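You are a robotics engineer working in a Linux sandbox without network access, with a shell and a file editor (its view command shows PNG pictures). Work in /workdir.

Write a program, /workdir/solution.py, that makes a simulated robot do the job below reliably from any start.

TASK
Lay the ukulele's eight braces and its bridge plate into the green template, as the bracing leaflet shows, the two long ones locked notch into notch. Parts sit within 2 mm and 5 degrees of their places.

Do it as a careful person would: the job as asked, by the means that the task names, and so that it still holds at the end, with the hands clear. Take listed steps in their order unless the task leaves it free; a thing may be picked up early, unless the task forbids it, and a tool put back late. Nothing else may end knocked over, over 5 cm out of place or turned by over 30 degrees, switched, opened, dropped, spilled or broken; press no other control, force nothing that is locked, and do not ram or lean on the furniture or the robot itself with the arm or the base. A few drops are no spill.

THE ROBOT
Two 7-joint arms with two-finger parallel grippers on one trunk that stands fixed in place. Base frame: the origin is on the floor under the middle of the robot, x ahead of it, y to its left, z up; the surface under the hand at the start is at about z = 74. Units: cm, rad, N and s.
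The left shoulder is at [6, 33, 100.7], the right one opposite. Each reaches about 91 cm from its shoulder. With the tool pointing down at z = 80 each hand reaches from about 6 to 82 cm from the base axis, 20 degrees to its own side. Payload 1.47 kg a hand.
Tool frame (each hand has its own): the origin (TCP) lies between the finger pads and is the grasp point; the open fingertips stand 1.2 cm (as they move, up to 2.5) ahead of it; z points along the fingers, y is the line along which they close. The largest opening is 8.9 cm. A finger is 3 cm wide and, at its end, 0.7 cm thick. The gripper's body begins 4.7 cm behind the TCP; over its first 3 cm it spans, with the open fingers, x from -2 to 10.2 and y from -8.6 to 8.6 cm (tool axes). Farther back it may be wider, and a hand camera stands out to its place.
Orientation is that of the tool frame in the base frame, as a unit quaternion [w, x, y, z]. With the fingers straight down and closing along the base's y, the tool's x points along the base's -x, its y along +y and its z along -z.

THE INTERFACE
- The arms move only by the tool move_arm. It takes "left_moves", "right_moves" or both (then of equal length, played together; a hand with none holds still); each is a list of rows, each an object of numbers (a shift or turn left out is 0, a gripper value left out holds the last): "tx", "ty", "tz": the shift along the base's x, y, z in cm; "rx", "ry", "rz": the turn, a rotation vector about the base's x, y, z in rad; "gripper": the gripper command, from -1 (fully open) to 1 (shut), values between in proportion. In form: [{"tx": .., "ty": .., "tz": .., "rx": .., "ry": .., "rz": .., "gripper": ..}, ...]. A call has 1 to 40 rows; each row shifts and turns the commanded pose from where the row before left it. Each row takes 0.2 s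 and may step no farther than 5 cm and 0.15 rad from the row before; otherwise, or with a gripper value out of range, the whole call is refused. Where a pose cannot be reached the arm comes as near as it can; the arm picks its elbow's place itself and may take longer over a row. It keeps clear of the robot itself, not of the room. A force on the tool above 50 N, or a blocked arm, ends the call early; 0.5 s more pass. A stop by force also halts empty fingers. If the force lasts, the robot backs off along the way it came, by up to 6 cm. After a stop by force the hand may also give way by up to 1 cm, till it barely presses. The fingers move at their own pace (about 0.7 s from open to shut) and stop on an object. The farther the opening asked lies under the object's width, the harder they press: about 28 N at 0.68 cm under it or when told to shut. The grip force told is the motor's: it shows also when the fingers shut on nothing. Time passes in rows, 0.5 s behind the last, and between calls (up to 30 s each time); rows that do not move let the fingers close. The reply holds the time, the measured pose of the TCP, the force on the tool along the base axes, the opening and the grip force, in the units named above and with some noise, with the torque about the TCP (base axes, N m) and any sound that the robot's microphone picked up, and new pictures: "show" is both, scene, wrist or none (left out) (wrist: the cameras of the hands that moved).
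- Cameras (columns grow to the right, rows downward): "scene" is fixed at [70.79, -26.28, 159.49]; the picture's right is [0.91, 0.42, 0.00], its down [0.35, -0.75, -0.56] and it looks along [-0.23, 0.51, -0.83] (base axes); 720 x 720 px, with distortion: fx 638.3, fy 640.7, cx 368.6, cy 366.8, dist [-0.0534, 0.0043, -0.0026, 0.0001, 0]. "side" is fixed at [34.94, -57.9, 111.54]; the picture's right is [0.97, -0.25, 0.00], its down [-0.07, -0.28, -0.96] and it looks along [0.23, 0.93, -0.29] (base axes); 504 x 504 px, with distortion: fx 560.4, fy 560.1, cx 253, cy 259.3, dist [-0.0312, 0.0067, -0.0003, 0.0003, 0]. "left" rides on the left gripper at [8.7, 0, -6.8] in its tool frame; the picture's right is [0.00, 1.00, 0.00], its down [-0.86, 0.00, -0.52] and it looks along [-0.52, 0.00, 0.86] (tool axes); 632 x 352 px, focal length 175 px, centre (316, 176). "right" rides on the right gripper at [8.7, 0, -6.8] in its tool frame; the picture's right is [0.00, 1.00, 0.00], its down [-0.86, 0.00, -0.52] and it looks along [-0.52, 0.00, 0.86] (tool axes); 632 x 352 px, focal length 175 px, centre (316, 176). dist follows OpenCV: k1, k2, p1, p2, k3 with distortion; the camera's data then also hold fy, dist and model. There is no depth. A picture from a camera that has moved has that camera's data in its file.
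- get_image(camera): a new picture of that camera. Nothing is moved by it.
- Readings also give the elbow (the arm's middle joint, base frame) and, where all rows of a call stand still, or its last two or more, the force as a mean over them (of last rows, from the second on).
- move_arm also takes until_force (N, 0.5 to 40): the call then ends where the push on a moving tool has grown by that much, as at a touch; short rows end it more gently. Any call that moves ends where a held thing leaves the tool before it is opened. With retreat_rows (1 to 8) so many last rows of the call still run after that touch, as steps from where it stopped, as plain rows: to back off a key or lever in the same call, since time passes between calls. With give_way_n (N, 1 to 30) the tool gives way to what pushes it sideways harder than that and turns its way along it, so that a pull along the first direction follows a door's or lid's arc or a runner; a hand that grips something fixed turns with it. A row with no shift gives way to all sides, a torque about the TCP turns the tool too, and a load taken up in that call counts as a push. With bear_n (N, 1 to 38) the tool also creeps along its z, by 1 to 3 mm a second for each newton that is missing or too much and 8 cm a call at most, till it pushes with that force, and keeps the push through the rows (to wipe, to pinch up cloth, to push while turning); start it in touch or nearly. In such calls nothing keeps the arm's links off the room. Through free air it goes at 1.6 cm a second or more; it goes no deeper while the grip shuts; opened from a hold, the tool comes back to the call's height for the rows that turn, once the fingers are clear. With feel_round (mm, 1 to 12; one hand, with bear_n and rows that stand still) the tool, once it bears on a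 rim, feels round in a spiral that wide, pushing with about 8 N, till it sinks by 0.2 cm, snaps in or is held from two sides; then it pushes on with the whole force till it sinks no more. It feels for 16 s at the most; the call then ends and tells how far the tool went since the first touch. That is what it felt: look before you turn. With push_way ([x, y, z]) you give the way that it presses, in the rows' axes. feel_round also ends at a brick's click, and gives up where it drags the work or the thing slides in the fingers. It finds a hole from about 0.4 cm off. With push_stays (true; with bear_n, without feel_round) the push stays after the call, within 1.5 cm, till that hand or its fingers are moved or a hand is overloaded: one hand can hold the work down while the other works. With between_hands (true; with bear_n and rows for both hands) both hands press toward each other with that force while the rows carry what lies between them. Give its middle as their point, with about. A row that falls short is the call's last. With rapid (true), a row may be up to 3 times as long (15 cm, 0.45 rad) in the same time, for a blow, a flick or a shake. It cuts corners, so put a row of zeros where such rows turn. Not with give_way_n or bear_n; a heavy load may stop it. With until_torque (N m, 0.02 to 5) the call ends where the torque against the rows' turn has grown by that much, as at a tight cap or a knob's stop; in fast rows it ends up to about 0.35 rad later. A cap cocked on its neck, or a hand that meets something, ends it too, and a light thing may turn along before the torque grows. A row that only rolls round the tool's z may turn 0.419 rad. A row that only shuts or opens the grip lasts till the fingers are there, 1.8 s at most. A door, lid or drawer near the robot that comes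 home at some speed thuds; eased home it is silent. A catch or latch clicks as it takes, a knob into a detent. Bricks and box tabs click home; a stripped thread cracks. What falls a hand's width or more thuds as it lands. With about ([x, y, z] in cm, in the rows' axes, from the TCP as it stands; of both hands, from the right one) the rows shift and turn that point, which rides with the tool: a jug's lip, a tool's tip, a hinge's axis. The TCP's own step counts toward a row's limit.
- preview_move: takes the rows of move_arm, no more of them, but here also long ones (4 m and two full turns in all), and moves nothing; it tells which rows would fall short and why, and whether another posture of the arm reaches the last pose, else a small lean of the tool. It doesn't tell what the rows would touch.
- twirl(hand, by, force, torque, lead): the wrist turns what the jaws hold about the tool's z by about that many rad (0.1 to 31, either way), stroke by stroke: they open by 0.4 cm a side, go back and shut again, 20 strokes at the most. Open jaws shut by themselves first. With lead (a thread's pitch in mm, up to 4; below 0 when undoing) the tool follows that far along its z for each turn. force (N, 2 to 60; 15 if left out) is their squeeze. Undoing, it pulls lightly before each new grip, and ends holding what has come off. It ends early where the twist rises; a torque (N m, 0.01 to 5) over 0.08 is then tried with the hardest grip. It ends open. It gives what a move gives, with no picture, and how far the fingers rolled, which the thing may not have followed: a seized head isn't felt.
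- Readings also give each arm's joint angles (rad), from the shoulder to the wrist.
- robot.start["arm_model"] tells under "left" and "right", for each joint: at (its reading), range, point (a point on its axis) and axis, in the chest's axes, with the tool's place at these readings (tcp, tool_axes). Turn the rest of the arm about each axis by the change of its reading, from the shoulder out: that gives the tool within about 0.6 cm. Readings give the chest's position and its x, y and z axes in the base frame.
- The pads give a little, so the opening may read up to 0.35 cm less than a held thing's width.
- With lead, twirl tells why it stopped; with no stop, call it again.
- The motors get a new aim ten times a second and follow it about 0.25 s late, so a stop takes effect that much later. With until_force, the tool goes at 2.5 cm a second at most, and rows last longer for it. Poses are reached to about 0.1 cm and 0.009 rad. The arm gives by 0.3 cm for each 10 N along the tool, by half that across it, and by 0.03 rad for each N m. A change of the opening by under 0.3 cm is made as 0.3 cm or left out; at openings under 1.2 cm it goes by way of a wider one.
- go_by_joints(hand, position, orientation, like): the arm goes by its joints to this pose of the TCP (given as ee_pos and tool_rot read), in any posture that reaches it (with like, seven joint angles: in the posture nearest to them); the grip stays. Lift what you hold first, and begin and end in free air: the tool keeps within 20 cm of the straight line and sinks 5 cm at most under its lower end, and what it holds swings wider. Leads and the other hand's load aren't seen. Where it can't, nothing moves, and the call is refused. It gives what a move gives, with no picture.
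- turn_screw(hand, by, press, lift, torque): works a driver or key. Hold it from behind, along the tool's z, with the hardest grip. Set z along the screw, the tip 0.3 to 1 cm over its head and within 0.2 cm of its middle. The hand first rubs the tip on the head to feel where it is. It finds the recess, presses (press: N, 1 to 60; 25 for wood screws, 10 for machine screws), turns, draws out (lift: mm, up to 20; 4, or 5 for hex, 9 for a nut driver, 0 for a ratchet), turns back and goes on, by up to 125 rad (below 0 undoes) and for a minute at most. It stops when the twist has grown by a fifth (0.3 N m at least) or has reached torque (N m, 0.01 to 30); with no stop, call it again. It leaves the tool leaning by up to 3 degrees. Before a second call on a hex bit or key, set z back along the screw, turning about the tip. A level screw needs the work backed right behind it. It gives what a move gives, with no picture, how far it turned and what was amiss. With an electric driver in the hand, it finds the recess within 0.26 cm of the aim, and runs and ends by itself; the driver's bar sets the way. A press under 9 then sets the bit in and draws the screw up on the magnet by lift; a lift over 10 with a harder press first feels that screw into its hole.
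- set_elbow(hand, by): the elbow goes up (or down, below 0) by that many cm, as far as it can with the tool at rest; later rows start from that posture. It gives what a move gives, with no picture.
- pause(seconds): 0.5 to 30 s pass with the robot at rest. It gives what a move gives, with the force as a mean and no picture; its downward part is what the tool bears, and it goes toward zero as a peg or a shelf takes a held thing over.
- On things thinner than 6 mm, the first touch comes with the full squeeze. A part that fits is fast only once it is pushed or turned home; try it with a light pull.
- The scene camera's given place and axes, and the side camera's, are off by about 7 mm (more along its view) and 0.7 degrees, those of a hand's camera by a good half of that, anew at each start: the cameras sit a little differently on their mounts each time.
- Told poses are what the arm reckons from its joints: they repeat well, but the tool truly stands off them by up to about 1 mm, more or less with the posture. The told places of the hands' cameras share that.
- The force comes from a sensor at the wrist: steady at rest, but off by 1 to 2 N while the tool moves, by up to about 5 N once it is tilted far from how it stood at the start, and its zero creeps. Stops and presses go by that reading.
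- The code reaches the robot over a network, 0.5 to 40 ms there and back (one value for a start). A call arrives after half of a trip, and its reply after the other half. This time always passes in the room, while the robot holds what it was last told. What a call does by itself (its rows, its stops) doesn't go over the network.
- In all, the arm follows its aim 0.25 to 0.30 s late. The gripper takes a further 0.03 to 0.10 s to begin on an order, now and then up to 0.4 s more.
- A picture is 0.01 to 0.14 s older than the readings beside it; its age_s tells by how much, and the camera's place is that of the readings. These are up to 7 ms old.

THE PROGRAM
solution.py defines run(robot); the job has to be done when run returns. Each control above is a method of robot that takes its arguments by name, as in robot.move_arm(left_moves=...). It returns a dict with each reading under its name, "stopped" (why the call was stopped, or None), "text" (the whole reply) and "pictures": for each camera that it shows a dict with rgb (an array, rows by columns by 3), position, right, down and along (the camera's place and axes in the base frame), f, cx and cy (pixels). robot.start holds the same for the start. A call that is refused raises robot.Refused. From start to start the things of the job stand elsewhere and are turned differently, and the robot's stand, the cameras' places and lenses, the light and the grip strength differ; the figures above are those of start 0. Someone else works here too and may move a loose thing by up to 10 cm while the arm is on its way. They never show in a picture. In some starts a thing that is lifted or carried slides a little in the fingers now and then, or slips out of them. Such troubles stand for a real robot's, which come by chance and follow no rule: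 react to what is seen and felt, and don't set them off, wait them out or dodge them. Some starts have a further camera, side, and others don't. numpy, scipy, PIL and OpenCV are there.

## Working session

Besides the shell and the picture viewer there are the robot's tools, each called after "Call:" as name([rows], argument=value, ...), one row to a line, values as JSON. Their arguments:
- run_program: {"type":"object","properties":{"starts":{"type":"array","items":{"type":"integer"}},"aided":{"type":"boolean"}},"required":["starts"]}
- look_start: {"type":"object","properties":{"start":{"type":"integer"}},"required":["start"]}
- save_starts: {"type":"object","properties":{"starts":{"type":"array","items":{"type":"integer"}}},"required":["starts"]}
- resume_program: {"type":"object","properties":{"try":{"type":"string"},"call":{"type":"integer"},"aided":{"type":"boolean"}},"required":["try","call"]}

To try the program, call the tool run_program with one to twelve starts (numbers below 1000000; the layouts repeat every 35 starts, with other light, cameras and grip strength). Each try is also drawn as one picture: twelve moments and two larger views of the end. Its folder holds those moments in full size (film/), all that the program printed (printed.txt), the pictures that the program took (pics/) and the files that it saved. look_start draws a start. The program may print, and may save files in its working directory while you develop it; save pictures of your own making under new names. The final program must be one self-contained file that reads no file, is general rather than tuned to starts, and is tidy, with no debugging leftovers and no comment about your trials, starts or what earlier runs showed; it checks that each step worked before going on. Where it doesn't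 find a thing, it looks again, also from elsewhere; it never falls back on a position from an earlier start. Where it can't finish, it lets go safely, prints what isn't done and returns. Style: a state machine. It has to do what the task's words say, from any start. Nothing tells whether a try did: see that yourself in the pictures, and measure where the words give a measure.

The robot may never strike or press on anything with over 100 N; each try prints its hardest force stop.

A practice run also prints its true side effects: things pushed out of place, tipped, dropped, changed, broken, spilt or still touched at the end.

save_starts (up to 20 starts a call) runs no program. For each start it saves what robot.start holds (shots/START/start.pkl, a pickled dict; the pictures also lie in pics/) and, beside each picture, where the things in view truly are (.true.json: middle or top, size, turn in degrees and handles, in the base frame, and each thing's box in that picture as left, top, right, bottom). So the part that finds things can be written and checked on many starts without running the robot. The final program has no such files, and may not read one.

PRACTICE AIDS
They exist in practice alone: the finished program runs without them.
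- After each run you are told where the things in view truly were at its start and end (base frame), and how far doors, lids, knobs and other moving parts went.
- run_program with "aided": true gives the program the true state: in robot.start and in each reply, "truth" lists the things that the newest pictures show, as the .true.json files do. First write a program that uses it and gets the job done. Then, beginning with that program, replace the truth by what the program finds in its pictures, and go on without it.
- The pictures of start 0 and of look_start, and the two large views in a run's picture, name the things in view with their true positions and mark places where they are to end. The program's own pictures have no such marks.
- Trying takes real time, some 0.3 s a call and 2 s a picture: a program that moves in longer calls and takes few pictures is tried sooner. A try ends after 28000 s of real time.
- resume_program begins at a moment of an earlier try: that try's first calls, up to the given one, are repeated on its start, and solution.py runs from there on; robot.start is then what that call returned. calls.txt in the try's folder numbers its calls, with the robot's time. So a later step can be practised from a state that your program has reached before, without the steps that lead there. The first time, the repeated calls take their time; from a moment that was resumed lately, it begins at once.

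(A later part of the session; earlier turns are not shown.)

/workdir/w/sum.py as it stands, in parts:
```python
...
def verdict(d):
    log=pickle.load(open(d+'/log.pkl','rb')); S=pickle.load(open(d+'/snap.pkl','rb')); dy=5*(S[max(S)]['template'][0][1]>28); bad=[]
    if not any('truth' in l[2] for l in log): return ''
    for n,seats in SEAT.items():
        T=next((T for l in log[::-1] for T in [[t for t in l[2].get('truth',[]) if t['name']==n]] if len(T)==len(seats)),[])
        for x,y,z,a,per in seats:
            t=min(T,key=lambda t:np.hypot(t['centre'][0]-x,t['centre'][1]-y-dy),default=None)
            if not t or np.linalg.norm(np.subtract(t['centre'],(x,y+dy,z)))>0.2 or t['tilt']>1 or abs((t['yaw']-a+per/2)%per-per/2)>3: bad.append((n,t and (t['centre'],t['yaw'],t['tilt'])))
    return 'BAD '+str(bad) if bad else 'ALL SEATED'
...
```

```bash
cd /workdir; sed -i "s/S=pickle.load(open(d+'\/snap.pkl','rb')); dy=5\*(S\[max(S)\]\['template'\]\[0\]\[1\]>28)/S=pickle.load(open(d+'\/snap.pkl','rb')); dy=5*((S[max(S)]['template'] or [[0,0]])[0][1]>28)/" w/sum.py; python3 w/sum.py 028 400 > w/s.txt; grep == w/s.txt; awk '/start46/{f=1} /start48/{f=0} f' w/s.txt | tail -17 | cut -c1-250; grep -n -i "bridge" w/s.txt | sed -n 1,14p | cut -c1-200
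```

```text
== 028_start46 BAD [('finger brace', ([54.6, 26.8, 76.3], -45.0, 180))]
== 028_start48 BAD [('bridge plate', ([62.0, 24.9, 76.1], -90.0, 180))]
== 028_start49 ALL SEATED
== 028_start50 ALL SEATED
== 028_start51 BAD [('lower cross brace', ([54.7, 60.5, 74.7], -3.0, 0)), ('upper cross brace', ([60.4, 54.7, 74.7], -2.0, 0)), ('transverse bar', ([57.4, 49.1, 74.8], -2.0, 0)), ('neck brace', ([72.9, 47.1, 74.4], -145.0, 0)), ('bridge plate', ([69.2, -6.0, 75.0], 10.0, 0)), ('long tone bar', ([66.5, 4.2, 74.6], 174.0, 0)), ('short tone bar', ([56.9, -3.8, 74.6], -96.0, 0)), ('finger brace', ([47.1, -0.8, 74.5], -41.0, 0)), ('finger brace', ([40.3, 5.5, 74.5], -5.0, 0))]
== 028_start52 ALL SEATED
== 028_start53 ALL SEATED
== 028_start54 ALL SEATED
> 412 examine finger bra TRUE [46.9, -3.8, 74.5] 127.0 0 TRUE [61.2, 25.5, 76.8] 29.0 180 F F F FOUND stray lying [68.6 25.7 75.9] 72 3 0.55 
SEEN finger b -2.5 7.0 1.1 yaw-43 tilt 180; down [ 0.09 -0.01  1.79]  <miss> 
> 420 examine finger bra TRUE [46.9, -3.8, 74.5] 127.0 0 TRUE [61.2, 25.5, 76.8] 29.0 180 F F F 
ok PRESS 1.00
> 452 examine bridge pla TRUE [62.1, 24.9, 76.1] -90.0 0 FOUND stray  [61.9 24.9 76.2] 0 1 0.66 
down [ 0.03 -0.04  0.26]  <set_> aside [ 0.04 -0.05 -0.29] 
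> 466 examine bridge pla TRUE [62.1, 24.9, 76.1] -90.0 0 
> 470 search None 
> 489 examine bridge pla TRUE [62.1, 24.9, 76.1] -90.0 0 FOUND stray  [61.9 25.  76.1] 0 10 0.74 
down [0.11 0.11 0.41] STOP 501 release row 3 (left hand): the held thing left the tool
PRESS 0.01
PRESS -0.05
PRESS -0.05
PRESS -0.04
PRESS -0.02
SEEN finger b -0.0 0.1 -0.0 yaw0 tilt 180; ok INSPECT finge 0.85 [ 0.06 -0.06  0.4 ] 0.5
iiiiiiii
21:> 270 examine bridge pla TRUE [63.3, 20.3, 76.5] -67.0 0 FOUND stray  [63.3 20.4 76.5] 23 0 0.78 
23:> 291 examine bridge pla POSTURES 0.96 0.25 PROP 0.02 0.94 TRUE [57.0, 1.7, 74.2] -67.0 0 F 
39:> 452 examine bridge pla TRUE [62.1, 24.9, 76.1] -90.0 0 FOUND stray  [61.9 24.9 76.2] 0 1 0.66 
41:> 466 examine bridge pla TRUE [62.1, 24.9, 76.1] -90.0 0 
43:> 489 examine bridge pla TRUE [62.1, 24.9, 76.1] -90.0 0 FOUND stray  [61.9 25.  76.1] 0 10 0.74 
52:== 028_start48 BAD [('bridge plate', ([62.0, 24.9, 76.1], -90.0, 180))]
66:> 205 examine bridge pla POSTURES 0.96 0.26 PROP 0.11 0.93 TRUE [48.7, 4.1, 74.2] -163.0 180 F 
68:> 213 examine bridge pla POSTURES 0.91 0.25 PROP 0.09 0.89 TRUE [40.7, 8.6, 74.2] -162.0 180 F 
69:SEEN bridge p -0.0 -0.0 0.0 yaw0 tilt 180; ok ok ok  <set_> 
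158:> 153 examine bridge pla TRUE [63.4, 5.7, 75.9] -16.0 18 FOUND stray  [63.3  5.7 75.8] 72 21 0.8 
159:SEEN bridge p 0.1 -0.1 0.1 yaw2 tilt 18; down [ 0.12 -0.04  0.62]  <miss> 
160:> 166 examine bridge pla TRUE [63.4, 5.7, 75.9] -16.0 18 FOUND stray  [63.3  5.8 75.8] 72 19 0.76 
161:SEEN bridge p 0.0 -0.1 0.1 yaw2 tilt 18; down [-0.05 -0.02  0.65]  <miss> 
162:> 181 examine bridge pla TRUE [63.4, 5.7, 75.9] -16.0 18 FOUND stray  [63.3  5.8 75.8] 72 19 0.79 
```

```bash
cd /workdir && ls && wc -l src/*.py && cat build.sh && cat final.py && cat w/s.txt | head -150
```

```text
build.sh
final.py
pics
runs
shots
solution.py
src
src_bak1
src_bak2
src_bak3
src_bak4
start0
w
    40 src/a_head.py
   160 src/b_model.py
   209 src/c_arm.py
   218 src/d_view.py
    86 src/dev_log.py
   338 src/e_parts.py
   104 src/f_room.py
   360 src/g_plan.py
   688 src/h_job.py
    34 src/x_drag.py
    22 src/x_drop.py
    17 src/x_drop2.py
    22 src/x_ins.py
    39 src/x_inv.py
    17 src/x_probe.py
    30 src/x_survey.py
  2384 total
#!/bin/sh
cd /workdir; cat src/[a-c]_*.py src/d_view.py src/[e-k]_*.py src/dev_log.py $1 > solution.py; python3 -c "import solution"
import glob,re
files=sorted(f for f in glob.glob('/workdir/src/[a-k]_*.py') if not f.endswith('dev_log.py'))
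text='\n\n\n'.join(''.join(l for l in open(f) if not l.rstrip().endswith('# dev')).strip('\n') for f in files)+'\n'
text=re.sub(r'\n{4,}','\n\n\n',text)
text=re.sub(r'\n{3}(?=    )','\n\n',text)
open('/workdir/solution.py','w').write(text)
== 028_start46 BAD [('finger brace', ([54.6, 26.8, 76.3], -45.0, 180))]
> 25 take_stock None 
INJECT [([65.1, 40.9, 77.0], -30.0, 0)]
 <drop> 
> 38 examine lower cros TRUE [65.1, 40.9, 77.0] -30.0 0 F FOUND stray  [65.1 41.  77. ] 150 1 0.95 
down [ 0.01  0.06 -0.25]  <set_> 
> 53 examine lower cros POSTURES 0.78 0.30 0.34 0.58 TRUE [41.9, 43.7, 74.7] -90.0 0 F F 
ok A..R 0.10 0.12 0.74 F-2,-2,2 | W 0.10 0.10 0.60 F-0,-5,3 | W 0.09 0.11 0.58 F0,-7,3 | W 0.10 0.09 0.59 F-2,0,2 | W 0.10 0.01 0.55 F-2,3,2 | 
> 104 withdraw upper cros  <set_> aside [0.04 0.01 0.47]  <set_> aside [-0.06  0.04  0.46] PRESS -0.05
ok 
> 151 drag neck brace down [ 0.04 -0.24 -0.12] N8.7 n7.6 n7.9 DRAG [-2.2 -3.3  0. ] [-2.  -2.9 -0.1] [1.16 2.25 7.9 ]
INJECT [([59.9, 57.6, 74.7], 171.0, 90)]
 <drop> 
> 168 examine neck brace POSTURES 0.53 0.97 0.72 0.51 PROP 0.17 0.93 TRUE [59.9, 57.6, 74.7] 171.0 90 FOUND  lying [59.9 57.6 74.7] 171 0 0.95 
SEEN neck bra -0.0 -0.0 -0.0 yaw-0 tilt 90;  <set_> SEEN neck bra -0.4 -0.0 -0.0 yaw-0 tilt 90; 
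> 195 hand_over neck brace MET True 1.4 [-0.18  0.79 -0.57]  <set_> 
> 212 examine neck brace POSTURES 1.00 0.31 0.27 0.99 PROP 0.02 1.00 TRUE [44.7, -4.3, 74.4] 0.0 0 F 
ok ok 
INJECT [([63.3, 20.3, 76.5], -67.0, 0)]
 <drop> 
> 270 examine bridge pla TRUE [63.3, 20.3, 76.5] -67.0 0 FOUND stray  [63.3 20.4 76.5] 23 0 0.78 
 <set_> 
> 291 examine bridge pla POSTURES 0.96 0.25 PROP 0.02 0.94 TRUE [57.0, 1.7, 74.2] -67.0 0 F 
PRESS -0.04
ok ok 
INJECT [([42.0, 3.4, 74.6], -130.0, 0)]
 <drop> 
> 358 examine short tone POSTURES 1.00 0.51 0.50 0.33 PROP 0.02 1.00 TRUE [42.0, 3.4, 74.6] -130.0 0 F 
STOP 372 align row 4 (left hand): the held thing left the tool
 <drop> 
> 374 examine short tone POSTURES 1.00 0.53 0.47 0.33 PROP 0.05 1.00 TRUE [43.2, 4.3, 74.6] -122.0 0 F 
ok 
INJECT [([46.9, -3.8, 74.5], 127.0, 0), ([61.2, 25.5, 76.8], 29.0, 180)]
 <drop> 
> 412 examine finger bra TRUE [46.9, -3.8, 74.5] 127.0 0 TRUE [61.2, 25.5, 76.8] 29.0 180 F F F FOUND stray lying [68.6 25.7 75.9] 72 3 0.55 
SEEN finger b -2.5 7.0 1.1 yaw-43 tilt 180; down [ 0.09 -0.01  1.79]  <miss> 
> 420 examine finger bra TRUE [46.9, -3.8, 74.5] 127.0 0 TRUE [61.2, 25.5, 76.8] 29.0 180 F F F 
ok PRESS 1.00
> 452 examine bridge pla TRUE [62.1, 24.9, 76.1] -90.0 0 FOUND stray  [61.9 24.9 76.2] 0 1 0.66 
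down [ 0.03 -0.04  0.26]  <set_> aside [ 0.04 -0.05 -0.29] 
> 466 examine bridge pla TRUE [62.1, 24.9, 76.1] -90.0 0 
> 470 search None 
> 489 examine bridge pla TRUE [62.1, 24.9, 76.1] -90.0 0 FOUND stray  [61.9 25.  76.1] 0 10 0.74 
down [0.11 0.11 0.41] STOP 501 release row 3 (left hand): the held thing left the tool
PRESS 0.01
PRESS -0.05
PRESS -0.05
PRESS -0.04
PRESS -0.02
SEEN finger b -0.0 0.1 -0.0 yaw0 tilt 180; ok INSPECT finge 0.85 [ 0.06 -0.06  0.4 ] 0.5
iiiiiiii
== 028_start48 BAD [('bridge plate', ([62.0, 24.9, 76.1], -90.0, 180))]
> 25 take_stock None  <set_> ok ok 
> 88 drag neck brace N9.5 n9.4 DRAG [0.4 0.9 0. ] [ 0.5  0.7 -0.1] [-1.61 -3.37  9.41]
INJECT [([62.0, 44.2, 76.5], 1.0, 160)]
 <drop> 
> 105 examine neck brace TRUE [62.0, 44.2, 76.5] 1.0 160 FOUND stray inverted [62.  44.1 76.4] 1 20 1.0 
SEEN neck bra 0.0 0.1 0.1 yaw0 tilt 160;  <set_> 
> 124 examine neck brace POSTURES 0.34 0.97 0.58 0.42 PROP 0.00 0.96 TRUE [45.0, 49.6, 74.7] 61.0 90 FOUND  lying [45.  49.6 74.7] -119 0 1.0 
SEEN neck bra -0.0 -0.0 0.0 yaw0 tilt 90; 
> 133 hand_over neck brace MET True 1.4 [-0.63  1.24  1.33]  <set_> aside [-0.01 -0.1   0.2 ] 
> 146 examine neck brace POSTURES 1.00 0.49 0.47 0.97 PROP 0.06 1.00 TRUE [39.2, 1.6, 74.4] 1.0 0 F 
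ok ok  <set_> 
INJECT [([48.7, 4.1, 74.2], -163.0, 180)]
 <drop> 
> 205 examine bridge pla POSTURES 0.96 0.26 PROP 0.11 0.93 TRUE [48.7, 4.1, 74.2] -163.0 180 F 
off [0. 0.] 0.0 
> 213 examine bridge pla POSTURES 0.91 0.25 PROP 0.09 0.89 TRUE [40.7, 8.6, 74.2] -162.0 180 F 
SEEN bridge p -0.0 -0.0 0.0 yaw0 tilt 180; ok ok ok  <set_> 
INJECT [([64.3, -2.9, 74.5], 126.0, 0), ([42.0, 25.6, 74.5], -44.0, 0)]
 <drop> 
> 298 examine finger bra POSTURES 1.00 0.73 0.73 0.77 PROP 0.13 1.00 TRUE [64.3, -2.9, 74.5] 126.0 0 TRUE [42.0, 25.6, 74.5] -44.0 0 F F 
ok 
INJECT [([54.0, 16.9, 76.7], -163.0, 0), ([69.4, 26.9, 76.4], 45.0, 0)]
 <drop> 
> 338 examine finger bra TRUE [54.0, 16.9, 76.7] -163.0 0 TRUE [69.4, 26.9, 76.4] 45.0 0 FOUND stray  [64.9 36.5 75.9] 78 25 0.54 
SEEN finger b -8.4 -5.4 3.4 yaw-33 tilt 0; down [ 0.15 -0.05  0.7 ]  <miss> 
> 347 examine finger bra TRUE [54.0, 16.9, 76.7] -163.0 0 TRUE [69.4, 26.9, 76.4] 45.0 0 FOUND stray  [62.2 40.1 76. ] 177 36 0.5 
SEEN finger b -8.0 10.4 -7.3 yaw-42 tilt 0; down [ 0.06 -0.07  1.19]  <miss> 
> 357 examine finger bra TRUE [54.0, 16.9, 76.7] -163.0 0 TRUE [69.4, 26.9, 76.4] 45.0 0 FOUND stray  [64.9 37.7 76. ] 102 39 0.56 
SEEN finger b -11.5 -1.2 1.8 yaw33 tilt 0; down [-0.    0.07  0.56]  <miss> 
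> 368 examine finger bra TRUE [54.0, 16.9, 76.7] -163.0 0 TRUE [69.4, 26.9, 76.4] 45.0 0 
> 372 search None 
> 391 examine finger bra TRUE [54.0, 16.9, 76.7] -163.0 0 TRUE [69.4, 26.9, 76.4] 45.0 0 
> 396 search None 
> 418 examine finger bra TRUE [54.0, 16.9, 76.7] -163.0 0 TRUE [69.4, 26.9, 76.4] 45.0 0 FOUND stray  [54.  16.9 76.9] 18 1 1.0 
 <set_> 
> 437 examine finger bra POSTURES 1.00 0.71 0.74 0.77 PROP 0.03 1.00 TRUE [42.0, 16.6, 74.5] -162.0 0 TRUE [69.4, 26.9, 76.4] 45.0 0 F 
PRESS -0.05
PRESS -0.04
PRESS -0.05
ok iiiiiiiii
== 028_start49 ALL SEATED
> 29 take_stock None 
INJECT [([59.8, 45.3, 74.7], -6.0, 180)]
 <drop> 
> 43 examine lower cros POSTURES 0.47 0.24 0.28 0.81 TRUE [59.8, 45.3, 74.7] -6.0 180 F FOUND  inverted [59.9 45.3 74.8] 174 0 1.0 
SEEN lower cr 0.1 0.0 -0.1 yaw-0 tilt 180;  <set_> SEEN lower cr 0.0 0.0 0.0 yaw-0 tilt 180; 
> 67 hand_over lower cros MET True 0.71 [ 0.87  0.69 -0.11]  <set_> 
> 80 examine lower cros POSTURES 0.92 0.37 0.39 0.38 PROP 0.27 0.85 TRUE [45.1, 2.7, 74.7] 0.0 0 F F 
ok 
INJECT [([60.5, 39.8, 76.6], -57.0, 90)]
 <drop> 
> 121 examine upper cros TRUE [60.5, 39.8, 76.6] -57.0 90 FOUND stray lying [60.5 39.7 76.6] -57 0 0.9 
SEEN lower cr 14.6 -5.9 -0.1 yaw12 tilt 0;  <set_> 
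> 140 examine lower cros POSTURES 0.56 0.92 0.38 0.38 TRUE [42.0, 38.8, 74.3] -87.0 90 FOUND  lying [42.1 38.7 74.4] -87 0 0.94 
SEEN lower cr 15.6 20.7 2.2 yaw42 tilt 0; 
> 151 hand_over lower cros MET True 0.69 [ 0.52 -0.12  0.39]  <set_> 
> 166 examine lower cros POSTURES 0.76 0.34 0.35 0.34 PROP 0.24 0.56 TRUE [39.1, 2.7, 74.7] -180.0 0 F 
ok ok 
INJECT [([60.4, 42.9, 76.2], -5.0, 78)]
 <drop> 
> 232 examine transverse TRUE [60.4, 42.9, 76.2] -5.0 78 FOUND stray lying [60.2 42.8 75.8] 176 6 0.83 
SEEN transver -0.2 -0.1 0.4 yaw-1 tilt 78; down [ 0.1  -0.11  0.32]  <set_> aside [0.  0.  0.2] 
> 251 examine transverse POSTURES 0.33 0.92 0.30 0.37 PROP 0.03 0.92 TRUE [42.1, 44.7, 74.4] 26.0 90 FOUND  lying [42.2 44.7 74.5] -154 0 0.91 
PRESS -0.00
SEEN transver -0.0 -0.1 -0.1 yaw0 tilt 90; 
> 270 hand_over transverse MET True 0.92 [ 0.49 -0.19  0.77]  <set_> 
> 287 examine transverse POSTURES 0.96 0.38 0.39 0.34 PROP 0.06 0.97 TRUE [42.1, 2.7, 74.8] 0.0 0 F 
WRONG WIDTH 0.0
 <miss> 
> 302 examine transverse POSTURES 0.97 0.41 0.57 0.33 PROP 0.01 0.96 TRUE [35.0, 5.8, 74.8] -1.0 0 F 
ok down [ 0.16  0.06 -0.27]  <set_> ok 
INJECT [([54.8, 4.5, 75.7], -89.0, 91)]
 <drop> 
> 367 examine long tone  TRUE [54.8, 4.5, 75.7] -89.0 91 FOUND stray lying [54.8  4.5 75.7] 91 12 0.9 
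SEEN long ton -0.0 0.0 0.0 yaw-0 tilt 91; down [-0.05  0.04 -0.27]  <set_> 
> 386 examine long tone  POSTURES 0.60 0.87 0.25 0.29 PROP 0.02 0.84 TRUE [45.1, 2.7, 74.3] -89.0 90 FOUND  lying [45.1  2.7 74.3] 91 0 0.9 
SEEN long ton -0.0 0.1 -0.0 yaw-1 tilt 90; 
> 404 hand_over long tone  MET True 0.6 [-0.29  0.39  0.73]  <set_> 
> 421 examine long tone  POSTURES 0.97 0.47 0.46 0.34 PROP -0.01 0.98 TRUE [45.2, -0.4, 74.6] 180.0 0 F 
ok 
INJECT [([55.9, 4.2, 75.4], 143.0, 106)]
 <drop> 
> 457 examine short tone TRUE [55.9, 4.2, 75.4] 143.0 106 FOUND stray lying [55.9  4.2 75.4] 143 21 0.96 
SEEN short to 0.0 0.0 -0.0 yaw0 tilt 106;  <set_> 
> 476 examine short tone POSTURES 0.68 0.90 0.21 0.34 PROP -0.03 0.90 TRUE [51.1, -0.4, 74.3] 143.0 90 FOUND  lying [51.2 -0.4 74.3] 143 0 0.91 
SEEN short to 0.1 0.0 -0.0 yaw-1 tilt 90; 
> 492 hand_over short tone MET True 0.6 [-0.52  0.84  0.56]  <set_> 
> 507 examine short tone POSTURES 1.00 0.56 0.56 0.31 PROP -0.01 0.99 TRUE [45.3, -0.4, 74.6] 0.0 0 F 
ok  <set_> 
INJECT [([65.6, -6.0, 74.5], -35.0, 0), ([65.2, -10.4, 74.5], 142.0, 0)]
 <drop> 
> 540 examine finger bra POSTURES 1.00 0.69 0.76 0.79 PROP 0.07 1.00 TRUE [65.6, -6.0, 74.5] -35.0 0 TRUE [65.2, -10.4, 74.5] 142.0 0 F F 
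ok  <set_> 
INJECT [([69.4, 21.9, 76.4], 45.0, 0), ([65.4, -10.4, 74.5], 141.0, 0)]
 <drop> 
> 584 examine finger bra POSTURES 0.66 0.39 0.52 0.33 PROP 0.16 1.00 TRUE [69.4, 21.9, 76.4] 45.0 0 TRUE [65.4, -10.4, 74.5] 141.0 0 F 
 <set_> ok iiiiiiiii
== 028_start50 ALL SEATED
```

```bash
cd /workdir && cat src/a_head.py src/b_model.py src/c_arm.py
```

```text
"""Lays the ukulele's braces and bridge plate into the green template."""
from collections import Counter
from copy import copy
from dataclasses import dataclass, replace
from functools import lru_cache, partial
from itertools import product

import cv2
import numpy as np
from scipy.spatial.transform import Rotation

rad = np.radians
UP = np.array([0.0, 0.0, 1.0])
DOWN = np.diag([-1.0, 1.0, -1.0])


def turn(vector):
    return Rotation.from_rotvec(vector).as_matrix()


def turn_of(matrix):
    return Rotation.from_matrix(matrix).as_rotvec()


def about_z(angle):
    return turn([0.0, 0.0, angle])


def wrap(angle, period=2 * np.pi):
    return (angle + period / 2) % period - period / 2


def unit(angle):
    return np.array([np.cos(angle), np.sin(angle)])


def at(xy, z):
    return np.array([xy[0], xy[1], z], float)


# ---------------------------------------------------------------- the kit
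# Template frame: origin where the two long slots cross, v toward the neck, heights from its top.

SLOT_DEPTH = 0.38
SLOT_PLAY = 0.05               # on each side of a part
TEMPLATE_OVER_TABLE = 2.26
BOARD_OVER_TABLE = 1.6
BOARD = (-13.9, 13.9, -20.05, 17.7, 3.0)     # u from, to; v from, to; corner radius
# The template's edge: its distance from the origin every 10 degrees, from the neck round to the tail.
TEMPLATE_EDGE = (15.9, 16.0, 16.3, 15.9, 14.4, 11.9, 9.5, 8.3, 8.0, 8.2, 9.0, 10.7, 13.5, 16.1, 17.7, 18.4, 18.6, 18.5, 18.3)
NOTCH_AT = -2.0                # along a cross brace, from its middle


@dataclass(frozen=True)
class Kind:
    name: str
    length: float
    width: float
    height: float
    end_height: float
    scallop: float             # length of each carved end
    grip_height: float         # of the fingertips over the part's underside
    short_side: float = 0.0    # of the trapezoid plate, which lies toward its +y
    notch: str = ""
    toppled: "Kind" = None     # the brace that this is, lying on its side with its top toward +y ...
    inverted: bool = False     # ... or upside down

    @property
    def standing(self):
        return self.toppled or self

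    @property
    def handed(self):
        """Whether a half turn makes a difference."""
        return bool(self.notch or self.short_side or self.toppled)

    def top(self, s):
        rise = np.clip((self.length / 2 - np.abs(s)) / self.scallop, 0, 1)
        return self.end_height + (self.height - self.end_height) * rise ** 2

    def corners(self, play=0.0):
        a, b = self.length / 2 + play, self.width / 2 + play
        if self.short_side:
            return np.array([[-a - 1.4 * play, -b], [a + 1.4 * play, -b],
                             [self.short_side / 2 + 0.4 * play, b], [-self.short_side / 2 - 0.4 * play, b]])
        return np.array([[-a, -b], [a, -b], [a, b], [-a, b]])


LOWER = Kind("lower cross brace", 21.0, 0.7, 1.5, 0.35, 3.5, 0.5, notch="top")
UPPER = Kind("upper cross brace", 21.0, 0.7, 1.5, 0.35, 3.5, 0.5, notch="under")
NECK = Kind("neck brace", 10.4, 1.4, 0.8, 0.45, 3.0, 0.33)
TRANSVERSE = Kind("transverse bar", 15.8, 0.9, 1.6, 0.4, 3.5, 0.5)
PLATE = Kind("bridge plate", 10.8, 2.4, 0.4, 0.4, 1.0, 0.0, short_side=6.0)
LONG_TONE = Kind("long tone bar", 14.0, 0.6, 1.3, 0.4, 3.2, 0.5)
SHORT_TONE = Kind("short tone bar", 10.0, 0.6, 1.2, 0.4, 3.2, 0.5)
FINGER = Kind("finger brace", 3.6, 0.6, 1.0, 0.45, 1.35, 0.42)
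REST = Kind("plate rest", 5.4, 4.0, 0.8, 0.8, 1.0, 0.0)


@lru_cache(None)
def postures(kind):
    """A part standing and, if it is a brace, on its side and upside down."""
    if kind is PLATE:
        return (kind,)
    name, length, width, height = kind.name, kind.length, kind.width, kind.height
    return (kind, Kind(name, length, height, width, width, kind.scallop, 0.1, toppled=kind),
            Kind(name, length, width, height, height, kind.scallop, 0.2, toppled=kind, inverted=True))


@dataclass(frozen=True)
class Slot:
    kind: Kind
    u: float
    v: float
    angle: float
    side: int = 1              # the wall, along the part's y, that the part is laid against

    def corners(self):
        return self.kind.corners(SLOT_PLAY) @ about_z(self.angle)[:2, :2].T + [self.u, self.v]


SLOTS = (                      # in the leaflet's order
    Slot(LOWER, 1.414, -1.414, rad(-45), side=-1),
    Slot(UPPER, -1.414, -1.414, rad(225)),
    Slot(NECK, 0.0, 13.66, 0.0),
    Slot(TRANSVERSE, 0.0, 10.96, 0.0),
    Slot(PLATE, 0.0, -5.786, 0.0),
    Slot(LONG_TONE, -0.4, -10.97, rad(-14)),
    Slot(SHORT_TONE, -0.6, -14.37, rad(-14)),
    Slot(FINGER, 7.43, -3.79, rad(225)),
    Slot(FINGER, -7.43, -3.79, rad(-45)),
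)


@dataclass
class Frame:
    """A place and axes in the base frame."""
    origin: np.ndarray
    axes: np.ndarray

    @staticmethod
    def level(xy, z, yaw):
        return Frame(at(xy, z), about_z(yaw))

    @property
    def yaw(self):
        return float(np.arctan2(self.axes[1, 0], self.axes[0, 0]))

    def out(self, points):
        return points @ self.axes.T + self.origin

    def into(self, points):
        return (points - self.origin) @ self.axes

    def then(self, inner):
        return Frame(self.out(inner.origin), self.axes @ inner.axes)

    def relative(self, other):
        return Frame(self.into(other.origin), self.axes.T @ other.axes)

    def inverse(self):
        return Frame(-self.origin @ self.axes, self.axes.T)

    def nudged(self, six):
        return self.then(Frame(np.array(six[:3], float), turn(six[3:])))

    def half_turned(self):
        return self.nudged([0, 0, 0, 0, 0, np.pi])


def rim(corners, spacing, margin=0.0):
    """Points along a polygon's sides, with the outward normals there."""
    points, normals = [], []
    for a, b in zip(corners, np.roll(corners, -1, axis=0)):
        length = np.linalg.norm(b - a)
        d = (b - a) / length
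        s = np.linspace(margin, length - margin, max(3, int(length / spacing)))
        points.append(a + s[:, None] * d)
        normals.append(np.tile([d[1], -d[0]], (len(s), 1)))
    return np.vstack(points), np.vstack(normals)


def outside(corners, points):
    """Distance of points outside a convex polygon (less at its corners, below 0 within)."""
    d = np.roll(corners, -1, axis=0) - corners
    normals = np.stack([d[:, 1], -d[:, 0]], 1) / np.linalg.norm(d, axis=1)[:, None]
    return (points[..., :2] @ normals.T - np.sum(corners * normals, 1)).max(-1)


def outside_board(template, points):
    u0, u1, v0, v1, radius = BOARD
    q = template.into(points)[..., :2] - [(u0 + u1) / 2, (v0 + v1) / 2]
    q = np.abs(q) - [(u1 - u0) / 2 - radius, (v1 - v0) / 2 - radius]
    return np.linalg.norm(np.maximum(q, 0), axis=-1) + np.minimum(q.max(-1), 0) - radius


def flat(points, z=0.0):
    return np.concatenate([points, np.broadcast_to(np.asarray(z, float), points.shape[:-1])[..., None]], -1)


# ---------------------------------------------------------------- the arms

SHOULDER = {"left": np.array([6.0, 33.0, 100.7]), "right": np.array([6.0, -33.0, 100.7])}
WRIST_MIDDLE = -np.pi          # tool yaw less the arm's heading, with the last joint at zero
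WRIST_RANGE = rad(155)
CAMERA_ON_TOOL = np.array([8.7, 0.0, -6.8])
GIVE = 0.03                    # cm for each N along the tool
ARM_REACH = 64.0               # shoulder to wrist joint, not quite stretched


def heading(hand, p):
    return np.arctan2(p[1] - SHOULDER[hand][1], p[0] - SHOULDER[hand][0])


def wound(hand, p, yaw):
    """The same yaw, in the winding that the last joint allows at p."""
    middle = heading(hand, p) + WRIST_MIDDLE
    return middle + wrap(yaw - middle)


def attitude(yaw, tilt=(0.0, 0.0)):
    """Tool axes for a yaw and a lean (about the tool's x and y) off straight down."""
    return about_z(yaw) @ DOWN @ turn([tilt[0], tilt[1], 0.0])


def yaw_and_tilt(axes):
    lean = np.cross(-UP, axes[:, 2])
    lean *= np.arccos(np.clip(-axes[2, 2], -1, 1)) / max(np.linalg.norm(lean), 1e-9)
    upright = turn(-lean) @ axes
    return np.arctan2(-upright[1, 0], -upright[0, 0]), (upright.T @ lean)[:2]


def pose_of(frame):
    return (frame.origin, *yaw_and_tilt(frame.axes))


def between(a, b, t):
    """The pose at that share of the way from a to b. The lean changes evenly in the base's axes."""
    p, yaw = (u + t * (v - u) for u, v in zip(a[:2], b[:2]))
    leans = [attitude(pose[1])[:, :2] @ pose[2] for pose in (a, b)]
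    return p, yaw, (leans[0] + t * (leans[1] - leans[0])) @ attitude(yaw)[:, :2]


def in_reach(hand, p, yaw, tilt=(0.0, 0.0), slack=0.0):
    if abs(wrap(yaw - heading(hand, p) - WRIST_MIDDLE)) > WRIST_RANGE:
        return False
    axis = attitude(yaw, tilt)[:, 2]
    flange = p - 24.7 * axis - SHOULDER[hand]
    across = flange - (flange @ axis) * axis
    wrist = flange - 7.6 * across / np.linalg.norm(across)
    span = np.linalg.norm(wrist)
    if not 28.0 < span < ARM_REACH + slack:
        return False
    rise = np.arcsin(wrist[2] / span) + np.arccos(min(1.0, (span ** 2 - 346) / (59.5 * span)))
    return np.cos(rise) > -0.2                   # the upper arm does not lean far back


def grip_for(opening):
    return float(np.clip(1.0 - opening / 4.44, -1.0, 1.0))


def tip_ahead(opening):
    """How far the fingertips stand ahead of the TCP."""
    return float(np.interp(opening, [0, 1.1, 1.8, 2.6, 4.4, 8.9], [2.43, 2.50, 2.53, 2.51, 2.36, 1.22]))


class Slipped(Exception):
    """The held part has left the fingers."""


class Arm:
    """One arm, moved to absolute poses. Keeps track of the commanded pose."""

    def __init__(self, robot, hand):
        self.robot, self.hand = robot, hand
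        self.held = None               # the part in the fingers, in the tool frame
        self.camera_error = np.zeros(6)
        self.white_balance = np.ones(3, np.float32)
        self.read(robot.start)
        self.resync()

    def read(self, reply):
        self.reply = reply
        w, x, y, z = reply[self.hand + "_tool_rot"]
        self.R = Rotation.from_quat([x, y, z, w]).as_matrix()
        self.p = np.array(reply[self.hand + "_ee_pos"], float)
        self.force = np.array(reply.get(self.hand + "_mean force", reply[self.hand + "_ft_force"]), float)
        self.opening = reply[self.hand + "_opening"]
        self.joints = np.array(reply[self.hand + "_joint angles"], float)

    def resync(self):
        """Takes the measured pose as the commanded one."""
        yaw, self.tilt = yaw_and_tilt(self.R)
        self.aim, self.yaw = self.p.copy(), wound(self.hand, self.p, yaw)

    @property
    def frame(self):
        return Frame(self.p, self.R)

    @property
    def pose(self):
        return self.aim, self.yaw, self.tilt

    def rows(self, p, yaw, tilt, step):
        swing = np.hypot(yaw - self.yaw, np.linalg.norm(attitude(yaw, tilt)[:, 2] - attitude(self.yaw, self.tilt)[:, 2]))
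        n = max(1, int(np.ceil(max(np.linalg.norm(p - self.aim) / step, swing / 0.12))))
        while True:
            axes = [attitude(*between(self.pose, (p, yaw, tilt), t)[1:]) for t in np.linspace(0, 1, n + 1)]
            turns = [turn_of(b @ a.T) for a, b in zip(axes, axes[1:])]
            if np.linalg.norm(turns, axis=1).max() < 0.145:
                break
            n += 1
        keys = ("tx", "ty", "tz", "rx", "ry", "rz")
        rows = [dict(zip(keys, map(float, np.r_[(p - self.aim) / n, by]))) for by in turns]
        self.aim, self.yaw, self.tilt = p, yaw, tilt
        return rows

    def send(self, rows, **options):
        """Plays the rows. False where the move was stopped on its way."""
        for first in range(0, len(rows), 40):
            last = first + 40 >= len(rows)
            extra = {k: v for k, v in options.items() if last or k != "show"}
            self.read(self.robot.move_arm(**{self.hand + "_moves": rows[first:first + 40]}, **extra))
            if self.held and (self.opening < 0.2 or "left the tool" in (self.reply["stopped"] or "")):
                self.resync()
                raise Slipped
            if self.reply["stopped"] or "out of reach" in self.reply["text"]:
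                aim = self.pose
                self.resync()
                if "on the row's line" in self.reply["text"]:
                    way = np.array([rows[0][key] for key in ("tx", "ty", "tz")])
                    self.aim, self.yaw, self.tilt = aim[0] + way * (way @ (self.p - aim[0])) / (way @ way), *aim[1:]
                    if "bear_n" in options:
                        self.aim[2] = self.p[2]
                return False
        if "bear_n" in options:
            self.aim[2] = self.p[2] - GIVE * options["bear_n"]
        return True

    def off_aim(self):
        """How far the tool stands from its commanded pose, as the shift of a point 12 cm out."""
        return max(np.linalg.norm(self.p - self.aim), 12 * np.linalg.norm(turn_of(self.R.T @ attitude(self.yaw, self.tilt))))

    def move(self, *poses, step=4.0, opening=None, rest=0, **options):
        """Goes through poses (position, yaw, tilt); what a pose leaves out stays."""
        rows = []
        for pose in poses:
            p, yaw, tilt = (tuple(pose) + (None, None))[:3]
            p = np.array(p, float)
            rows += self.rows(p, self.yaw if yaw is None else wound(self.hand, p, yaw),
                              self.tilt if tilt is None else np.array(tilt, float), step)
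        rows += [{} for _ in range(rest)]
        if opening is not None:
            rows[0]["gripper"] = grip_for(opening)
        return self.send(rows, **options)

    def shift(self, by, **options):
        return self.move((self.aim + by,), **options)

    def set_opening(self, opening):
        rows = [{"gripper": grip_for(opening)}, {}]
        if not self.send(rows):                  # a stop halts the fingers on their way
            self.send(rows)

    def let_go(self, gap):
        width, self.held = max(self.held.kind.width, self.opening), None
        self.set_opening(width + 2 * gap)

    def back_off(self, by):
        return self.shift(-by * self.R[:, 2], step=2.5)

    def feel(self, way, force=2.5, step=0.12, **options):
        """Moves slowly that way. True if it met something."""
        if not self.shift(way, step=step, until_force=force, **options):
            return True
        way = way / np.linalg.norm(way)
        short = (self.aim - self.p) @ way
        if short > 0.25:
            self.aim = self.aim - short * way
        return short > 0.25

    def slide(self, way, usual, **options):
        """Feels along that way for a wall. A stop well short of the usual distance is tried again."""
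        start, length = self.p, np.linalg.norm(way)
        if not self.feel(way, step=0.08, **options):
            return False
        gone = (self.p - start) @ way / length
        return gone > 0.7 * usual or self.feel(way * (1 - gone / length), step=0.08, **options)

    def askew(self):
        return abs(self.joints[2]) > 0.25

    def set_posture(self, p, yaw, tilt=(0.0, 0.0)):
        """Goes to a pose by the joints, with the elbow upright and the wrist unwound."""
        side = 1.0 if self.hand == "right" else -1.0
        twist = wrap(yaw - heading(self.hand, p) - WRIST_MIDDLE)
        like = [side * heading(self.hand, p), 0.1, 0.0, 1.9, 0.0, 1.1, -side * twist]
        x, y, z, w = Rotation.from_matrix(attitude(yaw, tilt)).as_quat()
        try:
            self.read(self.robot.go_by_joints(hand=self.hand, position=[float(v) for v in p],
                                              orientation=[float(v) for v in (w, x, y, z)],
                                              like=[float(v) for v in like]))
        except self.robot.Refused:
            return
        self.aim, self.yaw, self.tilt = np.array(p, float), wound(self.hand, p, yaw), np.array(tilt, float)
        if self.off_aim() > 0.3:
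            self.resync()
```

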